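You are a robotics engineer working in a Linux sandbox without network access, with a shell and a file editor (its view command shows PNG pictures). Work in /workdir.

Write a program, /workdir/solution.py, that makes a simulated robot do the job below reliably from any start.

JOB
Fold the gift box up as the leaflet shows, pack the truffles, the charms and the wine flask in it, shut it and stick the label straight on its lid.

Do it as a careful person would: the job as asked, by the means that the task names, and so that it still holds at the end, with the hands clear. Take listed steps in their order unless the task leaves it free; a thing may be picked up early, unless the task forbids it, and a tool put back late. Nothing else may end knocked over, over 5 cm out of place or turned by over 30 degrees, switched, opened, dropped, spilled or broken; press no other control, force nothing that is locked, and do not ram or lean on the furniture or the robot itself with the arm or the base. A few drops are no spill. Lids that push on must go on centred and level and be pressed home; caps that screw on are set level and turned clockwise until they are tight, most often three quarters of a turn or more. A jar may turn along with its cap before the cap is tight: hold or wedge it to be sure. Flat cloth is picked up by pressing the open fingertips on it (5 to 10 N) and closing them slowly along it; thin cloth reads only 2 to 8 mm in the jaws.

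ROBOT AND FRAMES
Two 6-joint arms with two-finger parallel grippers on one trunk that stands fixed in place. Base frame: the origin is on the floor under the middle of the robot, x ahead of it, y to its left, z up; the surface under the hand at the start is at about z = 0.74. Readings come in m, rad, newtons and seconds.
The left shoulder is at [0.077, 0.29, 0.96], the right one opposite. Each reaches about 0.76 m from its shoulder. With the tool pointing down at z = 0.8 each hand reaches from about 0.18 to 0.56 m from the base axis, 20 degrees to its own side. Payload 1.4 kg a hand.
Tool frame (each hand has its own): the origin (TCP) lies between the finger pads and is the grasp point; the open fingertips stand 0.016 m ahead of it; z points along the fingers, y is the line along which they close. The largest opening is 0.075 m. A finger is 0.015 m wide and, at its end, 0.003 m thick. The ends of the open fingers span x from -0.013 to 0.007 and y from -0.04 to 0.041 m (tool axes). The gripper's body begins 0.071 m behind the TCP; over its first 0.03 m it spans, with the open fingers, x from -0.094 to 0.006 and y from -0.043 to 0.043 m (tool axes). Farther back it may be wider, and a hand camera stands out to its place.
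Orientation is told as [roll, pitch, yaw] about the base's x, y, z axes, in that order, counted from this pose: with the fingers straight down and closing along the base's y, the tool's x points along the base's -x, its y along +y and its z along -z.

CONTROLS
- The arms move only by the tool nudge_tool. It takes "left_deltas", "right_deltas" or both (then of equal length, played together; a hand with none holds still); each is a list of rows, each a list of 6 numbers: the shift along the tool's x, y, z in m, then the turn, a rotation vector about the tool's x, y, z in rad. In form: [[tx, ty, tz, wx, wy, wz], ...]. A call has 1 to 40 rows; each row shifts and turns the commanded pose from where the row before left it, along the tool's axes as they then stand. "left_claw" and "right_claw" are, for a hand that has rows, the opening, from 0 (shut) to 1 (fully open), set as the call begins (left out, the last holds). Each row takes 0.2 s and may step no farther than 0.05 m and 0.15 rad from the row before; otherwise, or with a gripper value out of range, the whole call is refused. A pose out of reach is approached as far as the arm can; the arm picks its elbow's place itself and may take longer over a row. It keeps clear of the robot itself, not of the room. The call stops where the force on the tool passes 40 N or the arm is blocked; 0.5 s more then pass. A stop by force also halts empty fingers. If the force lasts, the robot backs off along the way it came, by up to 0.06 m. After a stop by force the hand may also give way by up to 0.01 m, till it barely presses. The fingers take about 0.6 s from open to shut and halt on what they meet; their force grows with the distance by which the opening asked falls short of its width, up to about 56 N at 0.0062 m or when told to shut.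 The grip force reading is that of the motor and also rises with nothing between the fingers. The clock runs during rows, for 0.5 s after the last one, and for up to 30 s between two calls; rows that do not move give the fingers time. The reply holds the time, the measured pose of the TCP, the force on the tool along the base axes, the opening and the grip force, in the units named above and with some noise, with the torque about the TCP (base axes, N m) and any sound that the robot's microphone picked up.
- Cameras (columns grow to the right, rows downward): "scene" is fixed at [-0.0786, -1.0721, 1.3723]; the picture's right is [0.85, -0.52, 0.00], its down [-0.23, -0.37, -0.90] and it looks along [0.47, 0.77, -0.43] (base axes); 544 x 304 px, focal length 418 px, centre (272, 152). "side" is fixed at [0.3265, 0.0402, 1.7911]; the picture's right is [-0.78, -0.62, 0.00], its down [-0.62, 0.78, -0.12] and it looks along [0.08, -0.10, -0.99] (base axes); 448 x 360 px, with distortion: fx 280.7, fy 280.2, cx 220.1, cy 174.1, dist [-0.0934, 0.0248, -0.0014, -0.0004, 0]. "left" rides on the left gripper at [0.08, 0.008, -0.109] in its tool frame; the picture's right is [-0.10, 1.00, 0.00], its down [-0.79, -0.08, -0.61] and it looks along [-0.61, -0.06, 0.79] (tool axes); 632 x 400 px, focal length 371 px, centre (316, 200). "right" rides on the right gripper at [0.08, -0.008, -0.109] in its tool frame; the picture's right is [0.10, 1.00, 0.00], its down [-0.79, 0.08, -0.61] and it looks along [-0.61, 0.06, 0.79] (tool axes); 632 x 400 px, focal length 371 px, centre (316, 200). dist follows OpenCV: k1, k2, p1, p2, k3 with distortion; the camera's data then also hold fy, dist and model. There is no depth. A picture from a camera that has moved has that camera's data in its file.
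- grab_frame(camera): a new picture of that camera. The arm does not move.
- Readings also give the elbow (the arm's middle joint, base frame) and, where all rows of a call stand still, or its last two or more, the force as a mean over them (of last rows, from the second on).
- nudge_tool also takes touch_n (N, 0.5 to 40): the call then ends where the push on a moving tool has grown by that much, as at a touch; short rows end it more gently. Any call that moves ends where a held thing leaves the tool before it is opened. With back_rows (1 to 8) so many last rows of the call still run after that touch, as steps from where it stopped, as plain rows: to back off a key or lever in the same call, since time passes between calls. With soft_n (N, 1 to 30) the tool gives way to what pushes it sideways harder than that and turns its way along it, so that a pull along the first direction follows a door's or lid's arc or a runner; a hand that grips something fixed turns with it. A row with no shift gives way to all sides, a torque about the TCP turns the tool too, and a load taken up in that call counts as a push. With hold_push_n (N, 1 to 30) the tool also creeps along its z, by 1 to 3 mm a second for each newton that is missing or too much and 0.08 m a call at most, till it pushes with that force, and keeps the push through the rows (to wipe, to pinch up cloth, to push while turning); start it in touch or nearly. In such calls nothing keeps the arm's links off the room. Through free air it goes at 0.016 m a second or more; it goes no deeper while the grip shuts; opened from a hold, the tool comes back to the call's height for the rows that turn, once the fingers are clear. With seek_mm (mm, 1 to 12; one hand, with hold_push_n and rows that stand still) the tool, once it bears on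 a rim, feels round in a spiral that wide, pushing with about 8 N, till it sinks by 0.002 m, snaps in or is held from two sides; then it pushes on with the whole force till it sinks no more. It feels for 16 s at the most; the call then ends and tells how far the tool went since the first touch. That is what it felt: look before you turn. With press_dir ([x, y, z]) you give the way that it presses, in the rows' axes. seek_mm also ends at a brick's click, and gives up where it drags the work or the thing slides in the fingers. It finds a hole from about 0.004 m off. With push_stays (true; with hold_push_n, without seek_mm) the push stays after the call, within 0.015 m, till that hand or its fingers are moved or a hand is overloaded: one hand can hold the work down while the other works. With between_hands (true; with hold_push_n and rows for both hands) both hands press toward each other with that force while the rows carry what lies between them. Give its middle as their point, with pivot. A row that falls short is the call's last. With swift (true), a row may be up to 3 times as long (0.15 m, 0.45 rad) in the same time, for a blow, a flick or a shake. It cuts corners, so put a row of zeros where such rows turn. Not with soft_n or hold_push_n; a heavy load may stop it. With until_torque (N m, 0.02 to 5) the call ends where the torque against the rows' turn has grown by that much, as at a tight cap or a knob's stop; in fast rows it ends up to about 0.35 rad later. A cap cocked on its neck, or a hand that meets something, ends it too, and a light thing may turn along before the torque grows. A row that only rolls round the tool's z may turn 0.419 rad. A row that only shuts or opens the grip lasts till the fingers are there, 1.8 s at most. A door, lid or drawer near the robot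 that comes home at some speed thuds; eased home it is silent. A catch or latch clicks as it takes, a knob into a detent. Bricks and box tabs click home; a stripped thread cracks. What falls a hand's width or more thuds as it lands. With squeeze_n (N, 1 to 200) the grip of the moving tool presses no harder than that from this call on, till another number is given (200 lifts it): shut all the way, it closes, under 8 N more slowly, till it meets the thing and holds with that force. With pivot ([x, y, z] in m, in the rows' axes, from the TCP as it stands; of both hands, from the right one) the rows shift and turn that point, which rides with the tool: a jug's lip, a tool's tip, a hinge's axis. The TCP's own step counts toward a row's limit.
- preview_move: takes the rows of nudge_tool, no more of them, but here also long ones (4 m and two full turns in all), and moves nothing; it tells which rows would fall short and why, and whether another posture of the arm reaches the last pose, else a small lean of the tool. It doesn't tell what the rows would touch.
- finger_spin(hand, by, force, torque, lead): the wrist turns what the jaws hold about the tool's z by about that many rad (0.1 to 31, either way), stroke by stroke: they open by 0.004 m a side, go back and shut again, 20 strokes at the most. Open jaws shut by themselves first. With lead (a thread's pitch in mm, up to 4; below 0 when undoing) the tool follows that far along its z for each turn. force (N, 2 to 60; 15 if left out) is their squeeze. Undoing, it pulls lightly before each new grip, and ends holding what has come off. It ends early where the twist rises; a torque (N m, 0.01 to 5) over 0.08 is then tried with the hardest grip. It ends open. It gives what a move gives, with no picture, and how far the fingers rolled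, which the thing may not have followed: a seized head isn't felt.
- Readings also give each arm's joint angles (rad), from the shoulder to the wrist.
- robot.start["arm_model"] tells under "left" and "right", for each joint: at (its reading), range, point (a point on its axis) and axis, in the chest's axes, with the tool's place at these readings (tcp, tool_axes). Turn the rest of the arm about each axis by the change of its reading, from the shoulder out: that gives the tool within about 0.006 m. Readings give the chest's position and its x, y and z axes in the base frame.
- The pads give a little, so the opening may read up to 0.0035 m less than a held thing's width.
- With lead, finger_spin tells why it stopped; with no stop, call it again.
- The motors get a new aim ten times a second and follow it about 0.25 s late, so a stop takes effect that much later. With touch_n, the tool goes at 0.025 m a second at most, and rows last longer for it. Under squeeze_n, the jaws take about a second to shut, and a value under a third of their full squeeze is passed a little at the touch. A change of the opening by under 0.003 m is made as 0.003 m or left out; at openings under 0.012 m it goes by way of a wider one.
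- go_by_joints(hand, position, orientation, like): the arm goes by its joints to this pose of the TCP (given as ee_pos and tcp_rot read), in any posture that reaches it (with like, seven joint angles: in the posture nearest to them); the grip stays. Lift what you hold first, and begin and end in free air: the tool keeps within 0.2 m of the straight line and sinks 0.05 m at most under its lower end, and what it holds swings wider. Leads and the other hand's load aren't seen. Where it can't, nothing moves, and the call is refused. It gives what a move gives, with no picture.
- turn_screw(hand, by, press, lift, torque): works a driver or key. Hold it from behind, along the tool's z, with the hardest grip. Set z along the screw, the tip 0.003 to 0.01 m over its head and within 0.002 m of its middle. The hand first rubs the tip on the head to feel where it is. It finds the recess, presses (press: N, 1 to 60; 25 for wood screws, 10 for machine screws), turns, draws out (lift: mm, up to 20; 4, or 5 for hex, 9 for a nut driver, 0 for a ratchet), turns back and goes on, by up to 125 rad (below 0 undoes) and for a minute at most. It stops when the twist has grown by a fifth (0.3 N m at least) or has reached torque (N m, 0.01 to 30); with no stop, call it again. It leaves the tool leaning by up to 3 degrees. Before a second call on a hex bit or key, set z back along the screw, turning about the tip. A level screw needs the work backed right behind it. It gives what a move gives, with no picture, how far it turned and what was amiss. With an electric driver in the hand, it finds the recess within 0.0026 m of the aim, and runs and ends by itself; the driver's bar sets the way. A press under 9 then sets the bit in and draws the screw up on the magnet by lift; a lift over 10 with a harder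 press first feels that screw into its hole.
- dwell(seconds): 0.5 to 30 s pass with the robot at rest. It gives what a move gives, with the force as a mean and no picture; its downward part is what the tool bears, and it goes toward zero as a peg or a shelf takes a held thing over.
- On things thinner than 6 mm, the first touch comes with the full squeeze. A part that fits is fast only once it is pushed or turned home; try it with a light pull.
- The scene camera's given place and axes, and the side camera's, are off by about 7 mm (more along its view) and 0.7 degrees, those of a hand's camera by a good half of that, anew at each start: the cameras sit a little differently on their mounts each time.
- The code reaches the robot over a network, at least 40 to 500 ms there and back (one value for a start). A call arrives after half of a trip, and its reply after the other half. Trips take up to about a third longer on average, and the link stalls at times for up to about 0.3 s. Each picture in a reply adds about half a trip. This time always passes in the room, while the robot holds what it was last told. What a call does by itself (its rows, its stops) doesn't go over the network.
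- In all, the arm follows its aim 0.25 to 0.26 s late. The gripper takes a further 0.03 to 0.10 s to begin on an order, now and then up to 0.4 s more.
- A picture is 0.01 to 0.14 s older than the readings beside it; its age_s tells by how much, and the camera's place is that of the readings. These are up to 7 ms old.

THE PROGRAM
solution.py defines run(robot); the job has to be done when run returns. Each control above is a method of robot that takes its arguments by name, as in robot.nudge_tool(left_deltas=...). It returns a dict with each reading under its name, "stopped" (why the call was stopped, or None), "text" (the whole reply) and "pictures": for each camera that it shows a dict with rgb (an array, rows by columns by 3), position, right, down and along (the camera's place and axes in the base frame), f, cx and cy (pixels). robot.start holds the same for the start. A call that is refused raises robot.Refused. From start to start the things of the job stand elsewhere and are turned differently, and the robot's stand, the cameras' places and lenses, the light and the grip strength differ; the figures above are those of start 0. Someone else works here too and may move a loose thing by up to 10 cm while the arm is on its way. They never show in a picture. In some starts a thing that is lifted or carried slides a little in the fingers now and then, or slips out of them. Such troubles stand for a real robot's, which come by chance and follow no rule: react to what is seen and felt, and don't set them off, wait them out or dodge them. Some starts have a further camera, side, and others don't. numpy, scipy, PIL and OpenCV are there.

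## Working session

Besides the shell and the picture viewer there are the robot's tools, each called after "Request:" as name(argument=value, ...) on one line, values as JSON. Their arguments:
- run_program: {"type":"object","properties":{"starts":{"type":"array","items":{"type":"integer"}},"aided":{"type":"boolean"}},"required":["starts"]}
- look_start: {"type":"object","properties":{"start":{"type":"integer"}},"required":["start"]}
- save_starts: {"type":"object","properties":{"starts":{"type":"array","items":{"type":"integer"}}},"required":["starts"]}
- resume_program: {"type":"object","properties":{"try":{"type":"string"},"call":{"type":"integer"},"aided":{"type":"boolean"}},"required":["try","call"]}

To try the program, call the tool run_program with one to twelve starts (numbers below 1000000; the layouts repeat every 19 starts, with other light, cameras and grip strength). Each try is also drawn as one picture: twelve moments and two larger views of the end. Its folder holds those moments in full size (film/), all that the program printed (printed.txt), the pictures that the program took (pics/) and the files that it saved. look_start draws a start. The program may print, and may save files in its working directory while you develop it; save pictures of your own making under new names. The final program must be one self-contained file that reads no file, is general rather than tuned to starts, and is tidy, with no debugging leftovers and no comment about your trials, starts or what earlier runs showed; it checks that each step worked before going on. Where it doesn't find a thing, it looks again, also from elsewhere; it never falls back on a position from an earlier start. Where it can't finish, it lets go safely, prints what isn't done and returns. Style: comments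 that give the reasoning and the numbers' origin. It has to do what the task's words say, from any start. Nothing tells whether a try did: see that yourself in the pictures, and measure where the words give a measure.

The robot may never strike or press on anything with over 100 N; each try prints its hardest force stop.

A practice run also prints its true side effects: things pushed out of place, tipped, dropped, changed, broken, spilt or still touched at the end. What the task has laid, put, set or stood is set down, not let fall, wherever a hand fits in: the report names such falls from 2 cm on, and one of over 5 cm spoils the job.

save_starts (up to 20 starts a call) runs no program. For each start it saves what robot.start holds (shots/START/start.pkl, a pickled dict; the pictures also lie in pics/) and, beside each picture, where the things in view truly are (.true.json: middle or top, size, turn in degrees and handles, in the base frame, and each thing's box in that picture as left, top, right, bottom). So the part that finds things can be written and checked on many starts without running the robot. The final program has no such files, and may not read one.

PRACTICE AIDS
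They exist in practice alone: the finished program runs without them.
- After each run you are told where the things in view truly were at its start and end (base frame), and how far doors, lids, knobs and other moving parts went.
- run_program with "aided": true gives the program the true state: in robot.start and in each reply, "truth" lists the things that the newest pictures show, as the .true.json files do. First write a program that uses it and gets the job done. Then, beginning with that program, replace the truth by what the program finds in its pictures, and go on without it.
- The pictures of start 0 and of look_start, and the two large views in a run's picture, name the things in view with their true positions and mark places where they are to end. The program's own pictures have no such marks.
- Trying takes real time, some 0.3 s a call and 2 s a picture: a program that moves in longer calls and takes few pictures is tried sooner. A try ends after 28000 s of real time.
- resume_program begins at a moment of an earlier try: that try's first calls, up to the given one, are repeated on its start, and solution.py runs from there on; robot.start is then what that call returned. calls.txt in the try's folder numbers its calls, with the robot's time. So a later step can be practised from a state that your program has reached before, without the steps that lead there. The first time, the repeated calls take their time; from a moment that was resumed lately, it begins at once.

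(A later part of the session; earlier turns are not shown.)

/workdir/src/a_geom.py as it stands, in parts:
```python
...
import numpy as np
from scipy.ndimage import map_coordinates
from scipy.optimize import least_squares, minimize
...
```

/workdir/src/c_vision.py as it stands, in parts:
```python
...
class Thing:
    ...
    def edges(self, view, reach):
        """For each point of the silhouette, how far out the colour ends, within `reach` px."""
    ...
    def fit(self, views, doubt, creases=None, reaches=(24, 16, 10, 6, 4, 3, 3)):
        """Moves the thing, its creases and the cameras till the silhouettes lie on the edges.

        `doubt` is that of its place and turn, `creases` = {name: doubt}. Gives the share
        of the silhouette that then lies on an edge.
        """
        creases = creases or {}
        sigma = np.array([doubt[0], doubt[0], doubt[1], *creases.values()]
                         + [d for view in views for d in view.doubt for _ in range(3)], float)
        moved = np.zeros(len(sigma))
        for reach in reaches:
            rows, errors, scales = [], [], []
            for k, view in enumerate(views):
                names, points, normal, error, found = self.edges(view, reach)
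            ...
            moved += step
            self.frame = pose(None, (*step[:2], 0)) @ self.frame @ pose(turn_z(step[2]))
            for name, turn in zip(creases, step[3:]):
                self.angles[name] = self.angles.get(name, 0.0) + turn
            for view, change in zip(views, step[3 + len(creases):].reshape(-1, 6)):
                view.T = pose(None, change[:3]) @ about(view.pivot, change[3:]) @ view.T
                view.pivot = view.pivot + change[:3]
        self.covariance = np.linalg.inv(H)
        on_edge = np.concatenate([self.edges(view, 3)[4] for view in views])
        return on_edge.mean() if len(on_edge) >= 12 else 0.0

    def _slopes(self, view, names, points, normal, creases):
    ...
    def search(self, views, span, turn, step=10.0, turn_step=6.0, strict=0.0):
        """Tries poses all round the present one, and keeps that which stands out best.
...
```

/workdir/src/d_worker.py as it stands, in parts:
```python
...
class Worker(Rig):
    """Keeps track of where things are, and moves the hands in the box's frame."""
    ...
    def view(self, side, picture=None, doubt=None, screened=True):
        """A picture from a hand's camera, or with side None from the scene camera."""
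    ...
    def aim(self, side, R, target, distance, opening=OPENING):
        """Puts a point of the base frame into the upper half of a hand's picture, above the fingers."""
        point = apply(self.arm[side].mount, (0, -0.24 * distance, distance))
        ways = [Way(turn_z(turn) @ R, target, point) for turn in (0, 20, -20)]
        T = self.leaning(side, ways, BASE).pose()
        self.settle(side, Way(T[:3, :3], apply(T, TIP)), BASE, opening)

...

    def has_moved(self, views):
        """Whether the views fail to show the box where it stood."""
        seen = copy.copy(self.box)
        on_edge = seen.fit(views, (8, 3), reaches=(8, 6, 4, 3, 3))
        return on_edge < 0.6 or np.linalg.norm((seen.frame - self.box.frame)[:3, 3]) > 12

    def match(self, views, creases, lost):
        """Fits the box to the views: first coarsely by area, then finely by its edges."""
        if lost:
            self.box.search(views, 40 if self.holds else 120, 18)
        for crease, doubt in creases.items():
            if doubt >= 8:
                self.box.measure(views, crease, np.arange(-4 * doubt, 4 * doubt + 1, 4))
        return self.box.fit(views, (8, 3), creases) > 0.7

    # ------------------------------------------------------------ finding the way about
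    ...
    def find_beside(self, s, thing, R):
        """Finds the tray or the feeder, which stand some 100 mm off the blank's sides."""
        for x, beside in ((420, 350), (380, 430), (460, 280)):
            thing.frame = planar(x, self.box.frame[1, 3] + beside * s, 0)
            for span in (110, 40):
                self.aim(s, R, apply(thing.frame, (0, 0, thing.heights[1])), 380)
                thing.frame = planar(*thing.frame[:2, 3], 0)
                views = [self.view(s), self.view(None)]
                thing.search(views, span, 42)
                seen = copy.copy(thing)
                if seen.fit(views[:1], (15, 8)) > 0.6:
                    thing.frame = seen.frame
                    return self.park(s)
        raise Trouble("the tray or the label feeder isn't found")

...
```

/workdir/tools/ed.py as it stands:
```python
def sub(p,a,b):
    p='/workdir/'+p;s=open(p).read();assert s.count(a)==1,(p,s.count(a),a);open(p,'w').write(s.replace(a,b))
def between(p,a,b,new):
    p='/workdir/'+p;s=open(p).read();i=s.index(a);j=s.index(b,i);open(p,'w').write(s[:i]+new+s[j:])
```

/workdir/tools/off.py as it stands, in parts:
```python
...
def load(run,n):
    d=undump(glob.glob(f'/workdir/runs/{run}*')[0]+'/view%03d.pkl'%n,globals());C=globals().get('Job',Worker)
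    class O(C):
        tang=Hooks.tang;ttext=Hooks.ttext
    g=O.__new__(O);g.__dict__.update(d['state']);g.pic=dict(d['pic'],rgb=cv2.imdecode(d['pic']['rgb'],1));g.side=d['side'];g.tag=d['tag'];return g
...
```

```bash
cd /workdir && PYTHONPATH=tools python3 - <<'E'
from ed import *
sub('src/a_geom.py','from scipy.ndimage import map_coordinates','from scipy.ndimage import map_coordinates, percentile_filter')
sub('src/d_worker.py','for span in (110, 40):\n                self.aim(s, R','for span in (140, 40):\n                self.aim(s, R')
sub('src/c_vision.py','''        `doubt` is that of its place and turn, `creases` = {name: doubt}. Gives the share
        of the silhouette that then lies on an edge.
''','''        `doubt` is that of its place and turn, `creases` = {name: doubt}. Gives `on_edge`.
''')
sub('src/c_vision.py','''        on_edge = np.concatenate([self.edges(view, 3)[4] for view in views])
        return on_edge.mean() if len(on_edge) >= 12 else 0.0
''','''        return self.on_edge(views)

    def on_edge(self, views):
        """The share of the silhouette that lies on an edge."""
        found = np.concatenate([self.edges(view, 3)[4] for view in views])
        return found.mean() if len(found) >= 12 else 0.0
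''')
between('src/d_worker.py','    def has_moved(self, views):','    def match(','''    def has_moved(self, views):
        """Whether the views show the box elsewhere than it stood."""
        seen, reaches = copy.copy(self.box), (8, 6, 4, 3, 3)
        if seen.fit(views, (8, 3), reaches=reaches) < 0.6:      # it is far off, or the light is dim
            seen.search(views, 120, 18)
            seen.fit(views, (15, 4), reaches=reaches)
        return np.linalg.norm((seen.frame - self.box.frame)[:3, 3]) > 12

''')
sub('src/d_worker.py','''        return self.box.fit(views, (8, 3), creases) > 0.7
''','''        # The scene camera's view may be dim and half hidden; a very good fit in the hand's will do.
        return self.box.fit(views, (8, 3), creases) > 0.7 or self.box.on_edge(views[:1]) > 0.83
''')
E
cat > /tmp/a.py <<'E'
import sys;sys.path.insert(0,'/workdir/tools')
from off import *
for d in sorted(glob.glob('/workdir/runs/11[268]*'))[int(sys.argv[1])::2]:
    run=os.path.basename(d);o=[];prev=None
    for f in sorted(glob.glob(d+'/view*.pkl'))[45:]:
        n=int(f[-7:-4]);g=load(run,n)
        if g.side is None and g.tag=='pack_item' and 38<g.arm[1].width<56:
            v=Worker.view(g,None,g.pic);b=copy.copy(g.box);q=b.fit([copy.copy(v)],(8,3),reaches=(8,6,4,3,3))
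            c=copy.copy(g.box);c.search([v],120,18);q2=c.fit([copy.copy(v)],(15,4),reaches=(8,6,4,3,3))
            o.append('%.2f/%d %d'%(q,np.linalg.norm((b.frame-g.box.frame)[:3,3]),np.linalg.norm((c.frame-g.box.frame)[:3,3])))
    print(run[9:],*o,sep=' | ')
E
python3 /tmp/a.py 0 >/tmp/o1 & python3 /tmp/a.py 1 > /tmp/o2; wait; cat /tmp/o1 /tmp/o2; grep -a "nomatch\|look" runs/118_start140/dbg.txt | tail -12
```

```text
102 | 1.00/2 2 | 1.00/1 1 | 1.00/1 1
105
107 | 0.99/1 2 | 0.99/2 2 | 0.99/2 2
115 | 0.99/2 2 | 0.99/2 2 | 0.99/2 2
125 | 0.99/1 2 | 1.00/1 2 | 0.99/2 3
128 | 1.00/1 1 | 0.98/2 2 | 0.95/1 1
130 | 0.99/1 1 | 1.00/1 2 | 1.00/1 1
133
137
142 | 0.99/3 4 | 0.99/2 3 | 0.99/3 3
147
103 | 0.96/3 4 | 0.96/1 1 | 0.97/1 1
106
96
124 | 0.99/2 3 | 0.99/3 4 | 0.99/3 4
127
129 | 0.98/1 2 | 0.98/1 1 | 0.98/1 1
132 | 1.00/1 2 | 1.00/1 1 | 1.00/1 1
135 | 1.00/1 1 | 0.99/1 1 | 0.99/1 1
140 | 0.95/2 3 | 0.95/2 3 | 0.94/2 3
146 | 1.00/1 1 | 1.00/1 1 | 1.00/1 1
150 | 1.00/2 2 | 1.00/2 3 | 1.00/2 3
    look L v73 q0.96  e(-0.8 -3.7 y0.5) li+4 lt-3 ri+4 rt-3 sh [-0.0  2.2 -1.7]
    look R v75 q0.99  e(-1.4 -1.6 y-0.1) li+3 lt-3 ri+4 rt-3 sh [ 0.7 -1.9  0.7]
    look R v77 q0.98  e(-1.0 -0.8 y-0.5) li+3 lt-3 ri+4 rt-3 L+4 sh [ 1.2 -1.7  0.8]
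    nomatch v79 0.69
    nomatch v81 0.69
    look L v83 q0.71  e(-0.3 -4.4 y0.2) ri+4 rt-3 rw+9 sh [ 1.2  0.0 -0.6]
    nomatch v85 0.65
    nomatch v87 0.65
    nomatch v89 0.69
    nomatch v91 0.61
    nomatch v93 0.65
    nomatch v95 0.66
```

```bash
cd /workdir && grep -a -B3 -A3 "leant" runs/118_start146/dbg.txt | cut -c1-220; grep -al "leant" runs/1[01]*/dbg.txt; cat runs/118_start146/printed.txt | tail; cat src/b_arm.py
```

```text
311 c131 take_lid  | B~86 F~85 L=3 b=84 lbe=77 lfe=80 lo=30 lt=11 rfe~-8 box(341 -6 y0 t0)
324 c148 roll_wall L | B~86 F=82 L=4 b=85 lbe=90 lfe=90 li=66 lo=90 lt=66 rfe~-8 box(341 -6 y-1 t0)
331 c152 pinch_wall L | B~85 F=82 L=4 b=86 lbe=90 lfe=90 li=112 lo=90 lt=68 rfe~-8 box(342 -6 y-1 t0)
   !! the left forearm leant on something, up to 4 N
   !! the left forearm leant on something, up to 4 N
   !! heard: click, click stopped in row 2 (left hand): the force on the tool passed its limit at 41 N (the readings are from after the stop); the commanded pose is now the measured one
358 c157 lock_wall L | B=87 F=88 lbe=90 lfe=90 li=101 lo=90 lt=79 rfe~-8 box(343 -4 y-1 t0)
SAVED s4 call 178 t=362
runs/109_start78/dbg.txt
runs/109_start81/dbg.txt
runs/112_start103/dbg.txt
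runs/118_start146/dbg.txt


# ---------------------------------------------------------------- moving the arms

# The motors' gains in N mm/rad, from the lag of the readings under load. The joints are a
# quarter softer than that, for the links' own flex.
GAINS = 1e3 * np.array([300, 330, 400, 17, 14, 10.0])
STIFFNESS = 0.75 * GAINS
FLEX = 0.13         # mm a newton by which the links bend, unknown to the motors

# The robot keeps its hands off the shelf that the arms stand on, and off their feet.
SHELF = corners((-160, 160), (-420, 420), (812, 847))
BODY = [SHELF] + [corners((40, 112), (250 * s, 330 * s), (847, 1000)) for s in NAME]


def hand_hulls(width):
    """Convex pieces that cover a gripper, in its tool frame; the fingers come first."""
    # Sections of a finger: z, x of its sloping side, thickness.
    sections = ((16, -6, 3), (0, -19, 6), (-21, -37, 17), (-41, -63, 25), (-55, -92, 26))
    fingers = [np.array([(x, g * (width / 2 + y), z) for z, slope, thick in sections[k:k + 2]
                         for x, y in ((slope, 0), (slope, 0.7 * thick), (6, 0), (6, thick))], float)
               for g in (-1, 1) for k in range(len(sections) - 1)]
    return fingers + [corners((-95, 5), (-55, 55), (-57, -101)),        # racks and body
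                      corners((-76, -12), (-32, 32), (-100, -230)),     # wrist motors
                      corners((-20, 103), (-28, 28), (-87, -132))]      # camera on its arm


@functools.cache
def hand_points(width):
    """The corners of those pieces, and the points half way between them."""
    return np.vstack([(a + b) / 2 for hull in hand_hulls(width)
                      for a, b in itertools.combinations_with_replacement(hull, 2)])


class Trouble(Exception):
    """A step did not go as it should."""


class Way:
    """A waypoint: the tool's point `point` is at p, and exerts `force` (N) there.

    `step` is the travel per row of 0.2 s on the way to it, `rest` the rows spent there.
    """

    def __init__(self, R, p, point=TIP, force=(0, 0, 0), step=40.0, rest=0):
        self.R, self.p = R, np.array(p, float)
        self.point, self.force = np.array(point, float), np.array(force, float)
        self.step, self.rest = step, rest

    def pose(self):
        return pose(self.R, self.p - self.R @ self.point)

    def within(self, frame):
        R = frame[:3, :3]
        return Way(R @ self.R, apply(frame, self.p), self.point, R @ self.force,
                   self.step, self.rest)

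    def but(self, by=(0, 0, 0), back=0.0, **changes):
        """The same waypoint, shifted, or drawn back along the fingers."""
        way = Way(self.R, self.p + by - back * self.R[:, 2], self.point, self.force, self.step)
        for name, value in changes.items():
            setattr(way, name, np.array(value, float) if name == "force" else value)
        return way

    def rows_from(self, last):
        travel = np.linalg.norm(self.p - apply(last.pose(), self.point))
        turn = np.linalg.norm(logm(last.R.T @ self.R))
        load = np.linalg.norm(self.force - last.force)
        return max(1, int(np.ceil(max(travel / self.step, turn / 0.125, load / 8) - 1e-6)))

    def blend(self, last, t):
        start = apply(last.pose(), self.point)
        return Way(last.R @ expm(t * logm(last.R.T @ self.R)), start + t * (self.p - start),
                   self.point, last.force + t * (self.force - last.force))


class Arm:
    """One arm: what it was told, what it reads and where it truly is."""

    def __init__(self, side, reply):
        self.side, self.name = side, NAME[side]
        chest = pose(np.array(reply["chest axes"]).T, 1e3 * np.array(reply["chest position"]))
        self.chain = Chain(reply["arm_model"][self.name], chest)
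        self.offsets = np.zeros(6)      # true joint angles less the readings
        self.shift = np.zeros(3)        # what is left over near the present work
        self.mount = None               # the hand camera's pose in the tool frame
        self.update(reply)
        self.rebase(self.read)

    def update(self, reply):
        R = Rotation.from_euler("xyz", reply[self.name + "_tcp_rot"]).as_matrix()
        self.read = pose(R @ FINGERS_DOWN, 1e3 * np.array(reply[self.name + "_ee_pos"]))
        self.q = np.array(reply[self.name + "_joint angles"])[Chain.JOINTS]
        self.width = 1e3 * reply[self.name + "_width"]
        self.felt = np.array(reply[self.name + "_force"])
        self.moment = 1e3 * np.array(reply[self.name + "_moment"])

    def rebase(self, told):
        """Plans on from where the tool is; the robot counts its next rows from `told`."""
        self.told, self.q_told = told, self.q + self.offsets
        T = self.true()
        self.way = Way(T[:3, :3], apply(T, TIP))

    def true(self):
        T = self.chain.forward(self.q + self.offsets)[0]
        return pose(None, self.shift) @ T @ inv(self.chain.forward(self.q)[0]) @ self.read

    def motors_aim(self):
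        """Where the robot aims the tool, to judge by the motors' torque."""
        if np.linalg.norm(self.felt) < 3:       # that much is friction
            return self.read
        T, jacobian, _ = self.chain.forward(self.q)
        q = self.q - jacobian.T @ np.r_[self.felt, self.moment] / GAINS
        return self.chain.forward(q)[0] @ inv(T) @ self.read

    def correct(self, by):
        """The tool has been found to lie `by` from where it was thought to be."""
        self.shift = self.shift + by
        self.way = self.way.but(by)

    def astray(self, limit=8):
        return np.linalg.norm(apply(self.true(), self.way.point) - self.way.p) > limit

    def aimed(self, way, q):
        """The readings to ask for: the soft joints must be aimed past a point to push on it."""
        wrench = np.r_[way.force, np.cross(way.R @ way.point, way.force)]
        return q + self.chain.forward(q)[1].T @ wrench / STIFFNESS - self.offsets

    def command(self, way):
        bias = self.aimed(way, self.q_told) - self.q_told
        self.q_told, _ = self.chain.inverse(pose(None, -self.shift) @ way.pose(), self.q_told, bias)
        return self.chain.forward(self.aimed(way, self.q_told))[0]

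    def shortfall(self, ways, frame, margin=4.0, width=OPENING):
        """By about how many mm the waypoints are out of reach, or too near the robot's body.

        `margin` is the degrees that each joint is to have to spare.
        """
        q, (low, high), worst = self.chain.at, self.chain.range.T, 0.0
        for way in ways:
            way = way.within(frame)
            q, miss = self.chain.inverse(way.pose(), q)
            both = np.array([q, self.aimed(way, q)])
            spare = np.degrees(np.minimum(both - low, high - both).min())
            hand = apply(self.chain.forward(both[1])[0], hand_points(width))
            near = min(clearance(hand, block) for block in BODY)
            worst = max(worst, miss - 0.5 + 3 * max(margin - spare, 0), 8 - near)
        return worst

    def reaches(self, ways, frame, margin=4.0):
        return self.shortfall(ways, frame, margin) <= 0


class Rig:
    """Plays lists of waypoints on one arm or both."""

    def __init__(self, robot):
        self.robot = robot
        self.arm = {s: Arm(s, robot.start) for s in NAME}
        self.clicks = 0

    def call(self, tool, **arguments):
        reply = getattr(self.robot, tool)(**arguments)
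        for arm in self.arm.values():
            arm.update(reply)
        for line in reply["text"].splitlines():
            self.clicks += line.count("click") if line.startswith("heard") else 0
        return reply

    def play(self, paths, opening=None, **options):
        """Moves through paths = {side: [Way, ...]}, given in the base frame.

        Two paths run in step, waypoint by waypoint. `opening` = {side: mm} is set first.
        Gives why the move ended early, or None.
        """
        poses = {s: [] for s in paths}
        for k in range(max(map(len, paths.values()))):
            ways = {s: path[min(k, len(path) - 1)] for s, path in paths.items()}
            n = max(way.rows_from(self.arm[s].way) for s, way in ways.items())
            rest = max(path[k].rest for path in paths.values() if k < len(path))
            for s, way in ways.items():
                arm = self.arm[s]
                poses[s] += [arm.command(way.blend(arm.way, (i + 1) / n)) for i in range(n)]
                poses[s] += [poses[s][-1]] * rest
                arm.way = way
        for s, width in (opening or {}).items():
            options[NAME[s] + "_claw"] = float(np.clip(width / OPENING, 0, 1))
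        return self._send(poses, options)

    def _send(self, poses, options):
        """Sends the poses in calls of at most 40 rows, and takes up a call that has ended early."""
        restarts, why, fell_short = 0, None, {}
        while any(poses.values()) and restarts < 10:
            poses = self._split({s: [self.arm[s].told] + p for s, p in poses.items()})
            rows = {s: self._rows([self.arm[s].told] + p[:40]) for s, p in poses.items()}
            reply = self.call("nudge_tool", **{NAME[s] + "_deltas": rows[s] for s in rows}, **options)
            why, text = reply["stopped"], reply["text"]
            fell_short = dict(re.findall(r"(left|right) hand out of reach[^:]*: row (\d+)", text))
            sent = min([40, *map(int, fell_short.values())])
            for s, p in poses.items():
                arm = self.arm[s]
                arm.told = arm.read if why else arm.motors_aim() if arm.name in fell_short else p[:sent][-1]
            if why:
                sent, restarts = self._rows_done(text, rows), restarts + 3
                if sent is None:
                    break
            elif fell_short:
                restarts += 1
                if sent < len(p):       # the arm may get past that row farther on
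                    sent = min(sent + restarts, len(p) - 1)
            poses = {s: p[sent:] for s, p in poses.items()}
        if not (why or any(self.arm[s].astray() for s in poses if NAME[s] in fell_short)):
            return None
        for s in poses:
            self.arm[s].rebase(self.arm[s].told)
        return why or "a pose is out of reach"

    def _rows_done(self, text, rows):
        """How many rows ran before a stop, if it was a harmless one.

        Card that gives in the jaws is reported as lost, and the jolt of shutting jaws as a push
        on a hand that stands still. The steps check their own grips.
        """
        stop = re.search(r"stopped in row (\d+) \((left|right)", text)
        if not stop:
            return None
        s = LEFT if stop[2] == "left" else RIGHT
        if s not in rows:       # the stop has taken the push off the holding hand
            aim, self.arm[s].told = self.arm[s].told, self.arm[s].read
            self._send({s: [aim]}, {})
        elif "held thing left" not in text and np.abs(rows[s])[:, :3].sum() > 0.002:
            return None
        return int(stop[1]) - 1

    @staticmethod
    def _split(poses):
        """The poses after the first, with more put in where a step is too long for a row."""
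        out = {s: [] for s in poses}
        for k in range(1, len(next(iter(poses.values())))):
            steps = {s: inv(p[k - 1]) @ p[k] for s, p in poses.items()}
            n = max(1 + int(max(np.linalg.norm(d[:3, 3]) / 49,
                                np.linalg.norm(logm(d[:3, :3])) / 0.148))
                    for d in steps.values())
            for s, d in steps.items():
                out[s] += [poses[s][k - 1] @ pose(expm(logm(d[:3, :3]) * t), d[:3, 3] * t)
                           for t in np.arange(1, n + 1) / n]
        return out

    @staticmethod
    def _rows(poses):
        steps = [inv(a) @ b for a, b in zip(poses, poses[1:])]
        return [[*map(float, d[:3, 3] / 1e3), *map(float, logm(d[:3, :3]))] for d in steps]
```

```bash
cd /workdir && cat src/e_fold.py
```

```text
# ---------------------------------------------------------------- folding floor and walls

# The creases are stiff, and spring back by half of their turn or by some 60 degrees,
# whichever is less. So each is bent well past its place, with the box held against it.

def on_panel(name, angles, X, Y, gap=0.0):
    """A point of the flat blank, `gap` outside the folded panel, and the panel's inward normal."""
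    T = panel_poses(angles)[name]
    return apply(T, (X, Y, -gap)), T[:3, 2]


def front_grip(s, out=30, Y=62, z=35, tilt=0):
    """The jaws on the front wall; the wrist leans `out` to leave room for the other arm."""
    R = expm([0, np.radians(tilt), 0]) @ attitude(-90 * s, 0, out * s)
    return Way(R, (-56.5 + z * sind(tilt), Y * s, z * cosd(tilt)), step=15)


def wall_grip(s, out=0):
    """The jaws deep on a rolled side wall; the wrist leans away from the upright lid."""
    return Way(attitude(0, -13, out * s), (-25, 90 * s, 10), step=15)


def lid_grip(back):
    """The right jaws on the lid's far corner, from the side; they can't lean back with it."""
    T = panel_poses({"back": back, "lid": 2})["lid"]
    return Way(expm([0, np.radians(min(88 - back, 8)), 0]) @ attitude(90, 0, -52), apply(T, (222, -62, 1.3)), step=15)


LOOSE = {"back": 9, "lid": 4}           # how far they stray, till the side walls hold them


class Folder(Worker):
    """Folds the blank into an open box."""

    def attempt(self, what, side, step, *arguments, tries=3):
        """Runs a step, which checks its own result, till it has worked.

        In between, the hand on `side` looks where the box has got to, unless that is None.
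        """
        holding = set(self.holds)
        for _ in range(tries):
            try:
                return step(*arguments)
            except Trouble as trouble:
                why = trouble
            for s in NAME:
                if s in holding and s in self.holds:
                    self.hold(s, 8)
                else:
                    self.withdraw(s)
            if side:
                self.look(side, LOOSE)
        raise Trouble("%s: %s" % (what, why))

    def check(self, side, crease, expected, least, creases=None, spot=NEAR):
        """Looks whether a crease has stayed bent."""
        self.box.angles[crease] = expected
        views = self.look(side, {crease: 7, **(creases or {})}, spot)
        self.box.measure(views, crease, np.arange(-100, 31, 5))
        if self.box.angles[crease] < least:
            raise Trouble("the crease has not stayed bent")

    # ------------------------------------------------------------ holding the box

    def take(self, side, way, approach, opening, push):
        def grip():
            self.go(side, approach + [way], opening)
            self.go(side, [way.but(rest=3)], 0)
            if not self.pinches(side):
                raise Trouble("the jaws have missed it")

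        self.attempt("taking hold of the box", side, grip)
        self.holds[side] = self.box.frame, way
        self.hold(side, push)

    def hold(self, side, push):
        """Presses the held box on the table, where friction keeps it in place."""
        self.go(side, [self.holds[side][1].but(force=(0, 0, -push), rest=1)])

    def take_front(self, side, way, push):
        self.take(side, way, [way.but((-5, 15 * side, 35), 65, step=40), way.but(back=50)], 28, push)

    def take_wall(self, side, push):
        way = wall_grip(side)
        self.take(side, way, [way.but(back=85, step=40, rest=2)], 34, push)

    def let_go(self, side):
        way = self.holds[side][1]
        self.hold(side, 0)
        back = (95 - way.p[2]) / -way.R[2, 2] if way.p[2] < 95 else 90
        self.go(side, [way.but(rest=2), way.but(back=back)], 27)
        del self.holds[side]

    def carry(self, side, preferred, work, push):
        """Slides the held box to a place that suits `work`, near `preferred` = (x, y, yaw)."""
        place, (frame, way) = self.find_place(preferred, work), self.holds[side]
        beside = (0, -150 * side, 0)
        if np.linalg.norm(apply(place, beside) - apply(self.box.frame, beside)) > 30:
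            self.park(-side)
        for ahead in (0, 10, 20):       # the shelf may bar the hand sooner than was thought
            self.box.frame, last = pose(None, (ahead, 0, 0)) @ place, self.box.frame
            frame = self.box.frame @ inv(last) @ frame
            self.holds[side] = frame, way
            with contextlib.suppress(Trouble):
                return self.go(side, [way.but((0, 0, 2)), way.but(force=(0, 0, -push), rest=2)])
        raise Trouble("the box can't be moved to where it is needed")

    # ------------------------------------------------------------ the front and back walls

    def make_room(self, s):
        """Pushes the blank away from the robot, if the shelf bars hand s from its front edge.

        Gives whether it had to.
        """

        def barred(frame, spare):
            # The hand's hulls are 16 mm too generous on this side.
            way = Way(attitude(-90 * s, -17), (-134, 48 * s, 0), (0, -20 * s, 16))
            return self.arm[s].shortfall([way], frame, 0, 40) > 16 - spare

        start, yaw = self.box.frame, yaw_of(self.box.frame)
        if not barred(start, 3):
            return False
        # Askew, the blank is shorter from front to back.
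        for turned, spare in itertools.product(yaw - s * np.arange(0, 30, 3), (15, 8)):
            goals = [planar(start[0, 3] + dx, start[1, 3], turned) for dx in range(0, 160, 4)]
            goal = next((goal for goal in goals if not barred(goal, spare)), start)
            if apply(goal, self.box.outline["tuck"])[:, 0].max() < self.room[1]:
                break
        # A fingertip in each of two opposite corners between ear and flap steers it fully.

        def corner(h, gap, z, squeeze=0.0, step=40):
            inward = np.array([h * s, -h, 0])
            R = attitude(-90 * h - yaw, lean) if h == s else attitude(-90 * h, 4)
            return Way(R, (-61.5 * h * s, 147 * h, z) - gap * inward,
                       force=squeeze * inward - (0, 0, 2.5 * (z == 0)), step=step)

        for lean in (4, 8, 12, 16):     # the nearer hand turns its flat side to the shelf, and leans off it
            if self.arm[s].reaches([corner(s, 14, 0)], start):
                break
        self.both({h: [corner(h, 14, 110), corner(h, 14, 20)] for h in NAME}, {h: 0 for h in NAME})
        for h in NAME:
            self.touch(h, corner(h, 0, 0).R, corner(h, 14, 0).p[:2], force=7)
        paths = {h: [corner(h, 14, 0).within(start), corner(h, 0, 0, 3, 5).within(start)] for h in NAME}
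        for t in np.linspace(0, 1, 7)[1:]:
            frame = planar(*((1 - t) * start + t * goal)[:2, 3], (1 - t) * yaw + t * yaw_of(goal))
            for h in NAME:
                paths[h].append(corner(h, 0, 0, 3, 8).within(frame))
        self.both(paths, frame=BASE)
        self.box.frame = goal
        self.both({h: [corner(h, 0, 0, 3).but(rest=3), corner(h, 6, 1, step=5), corner(h, 10, 15, step=7),
                       corner(h, 14, 110)] for h in NAME})
        return True

    def lift_front(self):
        """Raises the front wall off the table and takes it in the jaws; gives that hand.

        Nothing fits under the flat card. So one hand pins the floor while a fingertip of the
        other bears on the wall's cut edge and lifts it by friction, till it slips off near
        30 degrees. The wall then stays high enough for the fingertip to get under it.
        """
        for k in range(3):
            s = LEFT if yaw_of(self.box.frame) < 0 else RIGHT
            self.park(-s)
            self.look(s, {"front": 5}, (-60, 150, 110))
            if k:       # the last push fell short, so the leaflet may be in the way
                self.room[1] = apply(self.box.frame, self.box.outline["tuck"])[:, 0].max()
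            if not self.make_room(s):
                break
        lean, pad, Y = attitude(50 * s, 11, -37 * s), (0, -20 * s, 16), 48 * s

        def pin(push, against=0.0):
            return Way(lean, (-3, 12 * s, 1.5), lowest(lean), (-against, 0, -push))

        def beside(tilt, X, z, force=(0, 0, 0), step=40):
            return Way(attitude(-90 * s, -tilt), (X, Y, z), pad, force, step)

        def lifting(angle, tilt, push, up=0.0, under=0.0):
            X = -56.5 - 71 * cosd(angle) + under * np.tan(np.radians(tilt))
            return beside(tilt, X, 71 * sind(angle) - under, (push, 0, up))

        self.both({-s: [pin(0).but((3, -82 * s, 120)), pin(0).but((0, 0, 18))],
                   s: [beside(4, -136, 100).but((0, 40 * s, 0)), beside(4, -136, 20)]}, {-s: 0, s: 40})
        self.touch(-s, lean, pin(0).p[:2], 1.5, lowest(lean))
        self.both({-s: [pin(21)], s: [beside(4, -135, 15)]})
        self.touch(s, attitude(-90 * s, -4), (-135, Y), 0, pad, 7)
        self.go(s, [beside(4, -135, 0, (0, 0, -4)), beside(4, -125, 0, (3, 0, -4), 4).but(rest=1)])
        # The crease takes up to 4.5 N at the edge, and the friction there is 0.5: hence 9 N.
        self.both({s: [beside(4, -127.5, 0, (push, 0, -3)) for push in (4.5, 6, 7.5, 9)],
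                   -s: [pin(21, against) for against in (2.3, 3.5, 4.7, 5.9)]})
        self.go(s, [lifting(angle, 4 + angle / 3, 9, min(angle / 4, 2)) for angle in range(3, 28, 3)])
        self.both({s: [lifting(27, 15, 4), lifting(24, 16, 0, 0, -3), beside(17, -134, 25),
                       beside(17, -134, 4, step=9)], -s: [pin(17, 3), pin(17)]})
        self.touch(s, attitude(-90 * s, -17), (-133, Y), 0, pad, 6)
        self.both({s: [lifting(4, 17, push, 0, 4) for push in (1, 3, 5, 6)],
                   -s: [pin(17, against) for against in (1, 2, 3, 4)]})
        self.go(s, [lifting(angle, 17, 6, 2, 4) for angle in (8, 12, 17, 22, 27)])
        self.both({s: [lifting(angle, 18, push, 1, under) for angle, push, under in
                       ((33, 5.5, 4), (40, 5, 5), (47, 4, 8), (54, 3.5, 13), (62, 3, 22))],
                   -s: [pin(17, against) for against in (4, 3, 3, 2, 2)]})
        way = front_grip(s, tilt=-18)
        self.both({s: [way.but(step=8, rest=1)], -s: [pin(12)]}, {s: 20})
        self.go(s, [way.but(rest=3)], 0)
        self.go(-s, [pin(0), pin(0).but((13, -82 * s, 100))])
        if not self.pinches(s):
            raise Trouble("the jaws have missed it")
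        # The wall's edge may have caught on the finger, short of the intended grip.
        caught = apply(inv(self.box.frame) @ self.arm[s].true(), TIP) - way.p
        self.holds[s] = self.box.frame @ pose(None, caught * (caught[2] > 3)), way
        self.hold(s, 0)
        self.check(-s, "front", 72, 50)
        return s, caught[2] > 3

    def flip(self):
        """Creases the back wall, which is too stiff to lift by friction with the lid on it.

        The left hand pins it, and the right swings the floor up and over it by the front wall.
        """
        lean = attitude(-90, 20, 40)
        pin = Way(lean, (112, 82, 1.5), lowest(lean))

        def swung(angle, inward, onward):
            radial, tangent = np.array([-cosd(angle), 0, sind(angle)]), np.array([sind(angle), 0, cosd(angle)])
            way = front_grip(RIGHT, tilt=min(angle / 3 - 5, 8))
            return way.but((113, 0, 0) + 113 * radial, force=onward * tangent - inward * radial, step=12)

        def tip():
            return apply(inv(self.frame(RIGHT)) @ self.arm[RIGHT].true(), TIP)

        self.go(LEFT, [pin.but((5, 48, 90)), pin.but((0, 0, 14))], 0)
        self.touch(LEFT, lean, pin.p[:2], 1.5, pin.point)
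        self.go(LEFT, [pin.but(force=(0, 0, -19))])
        # The two creases take 5 N at the front wall. The inward force keeps the hinge on the table.
        upward = [swung(angle, min(angle / 7, 10), min(3 + angle / 16, 7.5)) for angle in range(6, 103, 6)]
        self.go(RIGHT, upward[:-2])
        higher = tip()[2] + FLEX * self.arm[RIGHT].felt[2] - upward[-3].p[2]     # than reckoned, with the floor on end
        self.go(RIGHT, upward[-2:])
        for onward in (7.5, 10, 12.5, 15):
            self.go(RIGHT, [swung(102, 10, onward).but(rest=3)])
            if tip()[0] > upward[-1].p[0]:
                break
        # From here on the floor presses the crease on the table, and the pin is in its way.
        self.go(RIGHT, [swung(105, 14, 7)])
        self.go(LEFT, [pin.but((38, 58, 70)), Way(attitude(-45, -10, 20), (130, 270, 190), pin.point)])
        self.go(RIGHT, [swung(angle, 14 - (angle - 110) / 5, 5) for angle in range(110, 147, 6)])
        self.wait(5)
        # Only the table's friction holds the hinge on the way back, so the hand bears lightly on
        # the floor. It runs ahead, lest it come down on a floor that still stands on end.
        self.go(RIGHT, [swung(angle, 0, 0).but((-np.interp(angle, (0, 40, 70, 100), (0, 20, 20, 0)), 0, higher * sind(angle)),
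                                               force=(0, 0, -5 * (angle > 40))) for angle in range(130, -1, -10)])
        self.hold(RIGHT, 10)
        self.box.angles["lid"] = 3
        self.check(LEFT, "back", 62, 45, LOOSE)

    def overfold_front(self, top):
        """Bends the front wall right over, to `top` degrees.

        Twisting it, the right hand soon meets the back wall. So it opens wide, and the left goes
        on with a finger laid across the wall's edge: pressed straight down, the box stays put.
        """

        def across(angle, push=0.0, above=0.0, step=5):
            edge = on_panel("front", {"front": angle}, -127.5, 80, 0)[0]
            return Way(attitude(-90, -52), edge + (0, 0, above), (0, -5.5, 2), (0, 0, -push), step)

        twist = [front_grip(RIGHT, 30 + tilt / 6, tilt=tilt).but(force=(0, 0, -6)) for tilt in (0, 12, 24, 34)]
        self.go(RIGHT, twist)
        self.go(LEFT, [across(124, 0, 60, 40).but((0, 70, 0)), across(124, 0, 35, 25), across(124, 0, 8, 12),
                       across(124, 6)], 0)
        self.both({RIGHT: [twist[-1].but(force=(0, 0, 0), rest=3)], LEFT: [across(127, 8)]}, {RIGHT: OPENING})
        self.go(LEFT, [across(134, 8), across(141, 9), across(top, 11).but(rest=2)])
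        self.wait(3)
        self.go(LEFT, [across(138, 6), across(124, 4)])
        self.go(RIGHT, [twist[-1].but(rest=4)], 0)
        self.go(LEFT, [across(124, 0, 8), across(124, 0, 35, 15), across(124, 0, 60, 30).but((0, 70, 0))])
        self.go(RIGHT, twist[::-1])

    def set_front(self):
        """Creases the front wall so that it stays upright by itself."""
        grip, ears = front_grip(RIGHT), [("front ear", s) for s in NAME]
        for top in (148, 152, 156):
            self.overfold_front(top)
            self.go(RIGHT, [grip.but(rest=3)], 36)
            # The side flaps have bent the ears back a little.
            self.box.angles.update(dict.fromkeys(ears, -7), front=84)
            self.look(LEFT, {**LOOSE, "front": 6, **dict.fromkeys(ears, 6)})
            rest, self.box.angles["front"] = self.box.angles["front"], 90
            self.go(RIGHT, [grip.but(rest=3)], 0)
            self.hold(RIGHT, 8)
            if rest > 81:
                return
        raise Trouble("the front wall springs back too far")

    def take_lid(self):
        """The right hand changes over to the lid, and so holds the back wall upright.

        If that leant back, its ear's corner would keep the side wall from closing.
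        """
        self.take_front(LEFT, front_grip(LEFT, 28, 54, 46, -2), 8)     # high, over the folded ear
        self.let_go(RIGHT)
        self.look(RIGHT, LOOSE)
        leaning = lid_grip(self.box.angles["back"] + self.box.angles["lid"] / 2)
        self.take(RIGHT, lid_grip(86), [leaning.but((-60, 0, 0), 95, step=40), leaning.but(back=90, step=30), leaning], 70, 9)
        self.let_go(LEFT)
        self.box.angles.update(back=86, lid=2, front=88)
        self.look(LEFT, {"back": 4, "lid": 4, "front": 3, ("outer", LEFT): 4})
        frame, way = self.holds[RIGHT]
        self.holds[RIGHT] = frame, way.but((2.5 * np.clip(self.box.angles["back"] - 86, -5, 5), 0, 0))
        self.hold(RIGHT, 10)

    # ------------------------------------------------------------ the ears

    def fold_back_ear(self, s, top):
        """Pushes the ear round from behind."""
        ear, rest = ("back ear", s), self.box.angles["back"]

        def at(wall, angle, yaw, lean_x, lean_y, push=0.0, gap=4):
            p, normal = on_panel(ear, {"back": wall if s == LEFT else min(wall, rest + 4), ear: angle}, 83, 128 * s, gap)
            return Way(attitude(yaw * s, lean_x, lean_y * s), p, force=push * normal, step=7)

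        # The hand lies low, so that its body passes under the lid's wing.
        behind = at(rest, 0, 10, 0, 55, gap=17)
        self.go(s, [behind.but((-10, 80 * s, 70), step=40), behind.but((0, 30 * s, 16), step=20), behind], 0)
        # Till the left side wall holds it, the push draws the back wall up as well.
        self.go(s, [at(rest + 10, 0, 10, 0, 56, 1), at(90, 0, 12, -3, 57, 2), at(90, 30, 25, -12, 54, 3),
                    at(90, 60, 42, -21, 47, 2), at(90, 90, 55, -26, 40, 2), at(88, 115, 60, -28, 38, 2),
                    at(84, top, 60, -29, 37, 2)])
        self.wait(3)
        clear = at(90, 85, 55, -26, 40, gap=12)
        self.go(s, [at(88, 110, 60, -28, 38), clear, clear.but((-10, 70 * s, 70), step=20)])
        self.check(s, ear, top - 62, 55, LOOSE)

    def fold_front_ear(self, s):
        ear = "front ear", s

        def at(angle, yaw, lean_x, lean_y, push=0.0, gap=4):
            p, normal = on_panel(ear, {"front": min(self.box.angles["front"] + 3, 90), ear: angle}, -98.5, 126 * s, gap)
            return Way(attitude(yaw * s, lean_x, lean_y * s), p, force=push * normal, step=8)

        before = at(min(self.box.angles.get(ear, 0), 0), -70, -10, 25, gap=15)
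        self.go(s, [before.but((0, 50 * s, 90), step=40), before.but(step=15)], 0)
        self.go(s, [at(0, -70, -10, 25, 2), at(22, -65, -12, 25, 3), at(45, -60, -14, 25, 3),
                    at(68, -55, -12, 27, 2), at(90, -50, -10, 30, 2), at(115, -50, -8, 33, 2),
                    at(144, -50, -8, 38, 2)])
        self.wait(3)
        clear = at(85, -50, -10, 30, gap=12)
        self.go(s, [at(110, -50, -8, 33), clear, clear.but((0, 50 * s, 80), step=20)])
        self.check(s, ear, 80, 55, LOOSE)

    # ------------------------------------------------------------ the side walls

    def raise_flap(self, s):
        """The holding hand tips the box, so that the other can fork the flap and crease it."""
        grip = self.holds[-s][1]
        lift = (1, 0, 16) if s == LEFT else (0, 0, 1)

        def fork(Y, z, lean=48, force=(0, 0, 0), step=12):
            return Way(attitude(0, 0, lean * s), (-15, Y * s, z), (0, 32.5 * s, 16), force, step)

        def at(angle, radius, lean, push=0.0):
            return fork(93.4 + radius * cosd(angle) + 1.5 * sind(angle),
                        1.5 + radius * sind(angle) - 1.5 * cosd(angle), lean,
                        (0, -s * push * sind(angle), push * cosd(angle)))

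        self.both({-s: [grip.but(lift).within(about((0, -93 * s, 0), (4.8 * s, 0, 0)))],
                   s: [fork(255, 90, step=40)]}, {s: 65})
        self.go(s, [fork(254, 12, step=25), fork(220, 11, step=8)])
        self.both({-s: [grip.but((0, 0, 2)), grip.but(force=(0, 0, -10))],
                   s: [at(7, 125, 48), at(12, 122, 48, 0.5)]})
        # The fork moves in toward the crease: pushed at its end, the flap would bend at the next one.
        self.go(s, [at(20, 112, 48, 1), at(30, 102, 48, 2), at(45, 97, 45, 2), at(60, 95, 38, 2),
                    at(78, 95, 30, 2)])
        self.wait(3)
        self.go(s, [at(55, 97, 40), at(35, 105, 48), at(25, 135, 48), at(22, 165, 48), at(45, 200, 40)])
        self.box.angles.update({("top", s): 4, ("inner", s): 3})
        self.check(s, ("outer", s), 26, 14, {**LOOSE, ("top", s): 7}, FAR)

    def roll_wall(self, s):
        """Stands the outer wall up, and turns the inner wall over it into the box."""
        angles = self.box.angles
        end = on_panel(("inner", s), angles, 0, 240 * s)[0]
        under = min(22, np.degrees(np.arctan2(end[2], abs(end[1]) - 93.4)) - 8)

        def stick(angle, radius, lean, push=0.0):
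            normal = np.array([0, -s * sind(angle), cosd(angle)])
            p = (-36, s * (93.4 + radius * cosd(angle)), 1.5 + radius * sind(angle))
            return Way(attitude(0, -10, lean * s), p - 5 * normal, force=push * normal, step=12)

        def over(angle, radius, lean, push=3.0):
            normal = np.array([0, -s * sind(angle), cosd(angle)])
            p = (-34, s * (90 + radius * cosd(angle)), 72 + radius * sind(angle))
            return Way(attitude(0, -11, lean * s), p - 3 * normal, (0, -39 * s, 16), push * normal, 10)

        self.go(s, [stick(45, 200, 40).but(step=40), stick(under - 2, 170, 40), stick(under, 128, 40)], 0)
        self.go(s, [stick(45, 126, 40, 1), stick(60, 124, 36, 1.5), stick(75, 122, 28, 1.5),
                    stick(90, 120, 22, 2), over(100, 50, 20, 0).but((0, 2 * s, 0))])
        # Opened, the inner finger goes on with the flap while the outer one stays outside the box.
        self.go(s, [over(100, 50, 20, 0).but(rest=2)], OPENING)
        self.go(s, [over(110, 45, 20), over(130, 42, 18), over(150, 42, 15), over(170, 42, 12),
                    over(190, 48, 8), over(210, 54, 4)])

    def pinch_wall(self, s):
        """Presses the two layers together, which also grips the ears between them."""
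        grip = wall_grip(s).but((0, 0, 28))
        for width, out in ((55, 5), (40, 3), (25, 1)):      # leaning out, it clears the other arm
            self.go(s, [wall_grip(s, out).but((0, s * (5 - width / 2), 28), rest=1)], width)
        self.go(s, [grip.but((0, -2 * s, 0), rest=3)], 0)
        self.holds[s] = self.box.frame, grip
        self.box.angles.update({(name, s): 90 for name in ("outer", "top", "inner", "front ear", "back ear")})
        self.hold(s, 6)

    def lock_wall(self, s):
        """Slides down the pinched wall, which draws the tabs into the floor till they click."""
        (frame, high), grip, clicks = self.holds[s], wall_grip(s), self.clicks
        z = high.p[2]
        for k in range(3):
            if k or self.arm[s].width > 10.5:   # two layers and an ear read 9 mm
                # The tabs have stuck on the floor short of their slots. A low pinch shifts them.
                self.go(s, [grip.but((0, -3 * s, z - 10), rest=2), grip.but((0, -7 * s, 0), step=8)], 36)
                self.go(s, [grip.but((0, -2 * s, 0), rest=5)], 0, squeeze_n=200)
                self.go(s, [grip.but(rest=2), high.but(step=10)], 20)
            # The pads slide under twice their squeeze. Aimed just past them, the hand pushes with 30 N at most.
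            squeeze, z = 16, high.p[2]
            self.go(s, [high.but(rest=4)], 0, squeeze_n=squeeze)
            while self.clicks == clicks and z > 16 and squeeze > 6:
                with contextlib.suppress(Trouble):      # a stop by force only means that they have stuck
                    self.go(s, [grip.but((0, 0, z - 14), force=(0, 0, -20), step=3, rest=2)], 0, squeeze_n=squeeze)
                before, z = z, apply(inv(frame) @ self.arm[s].true(), TIP)[2]
                squeeze -= 2 if z > before - 1.5 else 0
            self.go(s, [grip.but((0, 0, z - 10))])
            if self.clicks > clicks:
                break
        else:
            raise Trouble("the %s wall's tabs don't click home" % NAME[s])
        self.go(s, [grip.but((0, 0, z - 10), rest=2), grip.but(step=10)], 22, squeeze_n=200)
        self.go(s, [grip.but(rest=3)], 0)
        self.holds[s] = frame, grip

    def seat_wall(self, s):
        """Presses the wall's top down on the ears, which sets the front and back walls square."""
        # Laid across it, the finger bears on the top's inner edge.
        across = Way(attitude(-15 * s, 0, 50 * s), (-36, 85 * s, 75), (0, 5.5 * s, 2), step=4)
        self.go(s, [across.but((-10, 10 * s, 35), step=30), across.but((0, 0, 6), step=12)], 0)
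        self.go(s, [across.but((0, 0, -3), force=(0, 0, -18), rest=3)])
        self.go(s, [across.but((0, 0, 6)), across.but((-10, 10 * s, 35), step=15)])

    # ------------------------------------------------------------ in the leaflet's order

    def raise_walls(self):
        s, caught = self.attempt("raising the front wall", None, self.lift_front)

        def work(job):
            job.holds[s] = job.holds[s][0], front_grip(s)
            job.hold(s, 6)
            job.box.angles["front"] = 90
            job.look(-s, {"front": 3})
            # The right hand is to hold the wall, and exactly.
            for taker in [RIGHT] if s == LEFT else [LEFT, RIGHT] if caught else []:
                job.take_front(taker, front_grip(taker), 6)
                job.let_go(-taker)
                job.look(-taker, {"front": 3})
            job.attempt("raising the back wall", LEFT, job.flip)
            job.set_front()

        self.holds[s] = self.holds[s][0], front_grip(s, tilt=-4)
        self.carry(s, (320, -20, 0), work, 0)
        work(self)

    def fold_left_ears(self):
        def work(job):
            job.look(LEFT, LOOSE)
            job.attempt("folding an ear", LEFT, job.fold_back_ear, LEFT, 138)
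            job.attempt("folding an ear", LEFT, job.fold_front_ear, LEFT)
            job.attempt("raising the left wall", LEFT, job.raise_flap, LEFT)

        self.carry(RIGHT, (330, -10, 0), work, 8)
        work(self)

    def fold_left_side(self):
        def work(job):
            job.look(LEFT, LOOSE)
            job.take_lid()
            job.roll_wall(LEFT)
            job.pinch_wall(LEFT)
            job.lock_wall(LEFT)
            job.let_go(RIGHT)
            job.box.angles.update(back=84, front=87, lid=0)

        self.carry(RIGHT, (330, 0, 0), work, 8)
        work(self)

    def fold_right_side(self):
        def work(job):
            job.look(RIGHT, {"front": 3, "back": 3, "lid": 4})
            job.attempt("folding an ear", RIGHT, job.fold_back_ear, RIGHT, 146)
            job.attempt("folding an ear", RIGHT, job.fold_front_ear, RIGHT)
            job.attempt("raising the right wall", RIGHT, job.raise_flap, RIGHT)
            job.roll_wall(RIGHT)
            job.pinch_wall(RIGHT)
            job.lock_wall(RIGHT)
            for s in NAME:
                job.hold(-s, 8)
                job.let_go(s)
                job.seat_wall(s)
                if s == LEFT:
                    job.take_wall(s, 8)
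            job.box.angles.update(front=89, back=89, lid=0)

        self.carry(LEFT, (330, 50, 0), work, 8)
        work(self)
        self.park(RIGHT)
```

```bash
cd /workdir && for r in 109_start78 109_start81 112_start103; do grep -a -B1 -A2 "leant" runs/$r/dbg.txt | cut -c1-130; done; ls runs/118_start146/film | head -20; sed -n 150,160p runs/118_start146/calls.txt | cut -c1-200
```

```text
309 c132 take_lid  | B~85 F~87 L=6 b=86 lbe=72 lfe=80 lo=23 rfe~-14 box(329 -3 y0 t0)
   !! the left forearm leant on something, up to 6 N
323 c149 roll_wall L | B~85 F=83 L=6 b=86 lbe=90 lfe=90 li=49 lo=90 lt=85 rfe~-14 box(330 -2 y-1 t0)
329 c153 pinch_wall L | B~85 F=84 L=6 b=84 lbe=90 lfe=90 li=112 lo=90 lt=68 rfe~-14 box(330 -3 y0 t0)
396 c154 pinch_wall L | B~86 F=86 L=3 b=84 lbe=90 lfe=90 li=81 lo=90 lt=85 rfe~-9 box(332 1 y1 t0)
   !! the left forearm leant on something, up to 4 N
   !! heard: click, click
413 c159 lock_wall L | B=87 F=88 L=2 lbe=90 lfe=90 li=98 lo=90 lt=83 rfe~-9 box(333 1 y1 t1)
    item v58 ffles e(-1.9 12.4 y1.2)
   !! the left forearm leant on something, up to 9 N
    settle off 4.6
     inbox True v60 [0.83, 1.0, 67.0]
00_0s.png
01_54s.png
02_105s.png
03_163s.png
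04_231s.png
05_400s.png
06_441s.png
07_571s.png
08_652s.png
09_731s.png
10_829s.png
11_872s.png
150 320.5 s nudge_tool
151 321.7 s nudge_tool
152 324.5 s nudge_tool
153 325.7 s nudge_tool
154 327.2 s nudge_tool
155 328.7 s nudge_tool
156 330.1 s nudge_tool
157 331.0 s nudge_tool
158 332.6 s nudge_tool
159 334.2 s nudge_tool
160 335.6 s nudge_tool
```

```bash
cd /workdir && sed -n 22,200p src/a_geom.py | grep -n "def \|class " ; sed -n '/^class Chain/,/^def _both/p' src/a_geom.py | head -70; sed -n '/^def clearance/,/^$/p' src/a_geom.py; grep -a -B3 -A4 "leant" runs/112_start103/dbg.txt | cut -c1-170
```

```text
5:def expm(rotvec):
9:def logm(R):
13:def pose(R=None, p=(0, 0, 0)):
21:def inv(T):
25:def apply(T, points):
29:def turn_z(angle):
33:def planar(x, y, yaw, z=TABLE_Z):
37:def yaw_of(T):
41:def about(point, rotvec_deg):
47:def corners(xs, ys, zs):
51:def clearance(points, block):
57:def cosd(a):
61:def sind(a):
65:def attitude(yaw, lean_x=0.0, lean_y=0.0):
70:class Chain:
74:    def __init__(self, model, chest):
83:    def forward(self, q):
94:    def inverse(self, goal, q, bias=0.0):
124:def _both(half):
128:def _make_panels():
158:def panel_poses(angles, panels=PANELS):
170:def lowest(R, width=0.0):
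class Chain:
    """One arm's kinematics, from the model that the robot gives at the start."""
    JOINTS = [0, 1, 3, 4, 5, 6]         # the third of the seven readings is a dummy

    def __init__(self, model, chest):
        self.at = np.array(model["at"])[self.JOINTS]
        self.range = np.array(model["range"])[self.JOINTS]
        self.points = apply(chest, 1e3 * np.array(model["point"])[self.JOINTS])
        axes = np.array(model["axis"])[self.JOINTS] @ chest[:3, :3].T
        self.axes = axes / np.linalg.norm(axes, axis=1)[:, None]
        R = Rotation.from_matrix(np.array(model["tool_axes"]).T).as_matrix()
        self.tool = chest @ pose(R, 1e3 * np.array(model["tcp"]))

    def forward(self, q):
        """The tool's pose, the Jacobian and a point on each joint's axis."""
        T, axes, points = np.eye(4), [], []
        for axis, point, angle in zip(self.axes, self.points, q - self.at):
            axes.append(T[:3, :3] @ axis)
            points.append(apply(T, point))
            R = expm(axis * angle)
            T = T @ pose(R, point - R @ point)
        T, axes, points = T @ self.tool, np.array(axes), np.array(points)
        return T, np.vstack([np.cross(axes, T[:3, 3] - points).T, axes.T]), points

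    def inverse(self, goal, q, bias=0.0):
        """Joint angles for a pose, searched from q, and what is left over in mm.

        They stay in range with `bias` added, too. Where the ranges don't allow both, the
        place goes before the attitude.
        """
        scale, (low, high) = np.array([1, 1, 1, 70, 70, 70.0]), self.range.T
        low, high = np.maximum(low, low - bias), np.minimum(high, high - bias)
        trial, least, damping = np.clip(q, low, high), np.inf, 10.0
        for _ in range(40):
            T, slopes, _ = self.forward(trial)
            error = scale * np.r_[goal[:3, 3] - T[:3, 3], logm(goal[:3, :3] @ T[:3, :3].T)]
            if error @ error < least:
                q, J, e, least = trial, slopes * scale[:, None], error, error @ error
                damping = max(damping / 5, 10)
            else:
                damping *= 20
            # A joint that is driven against its stop is left out of the step.
            free = np.ones(6, bool)
            for _ in range(2):
                step = np.linalg.solve((J * free).T @ (J * free) + damping * np.eye(6), (J * free).T @ e)
                free &= ~np.where(step > 0, q >= high, q <= low)
            if np.abs(step).max() < 5e-5:
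                break
            trial = np.clip(q + step * min(1, 0.4 / np.abs(step).max()), low, high)
        return q, np.linalg.norm(e * (1, 1, 1, 4, 4, 4))


# ---------------------------------------------------------------- the box blank

def _both(half):
def clearance(points, block):
    """How far the nearest point keeps outside an upright block, given by its corners."""
    beyond = np.maximum(block.min(0) - points, points - block.max(0))
    return (np.linalg.norm(np.maximum(beyond, 0), axis=1) + np.minimum(beyond.max(1), 0)).min()

    settle off 4.5
    settle off 4.5
    item v58 ffles e(-1.9 12.4 y1.2)
   !! the left forearm leant on something, up to 9 N
    settle off 4.6
     inbox True v60 [0.83, 1.0, 67.0]
627 c224 pack_item truffles  | B=89 F=89 lbe=90 lfe=90 li=87 lo=90 lt=93 rbe~90 rfe~90 ri~86 ro~90 rt~93 box(337 24 y12 t0)
    settle off 2.6
```

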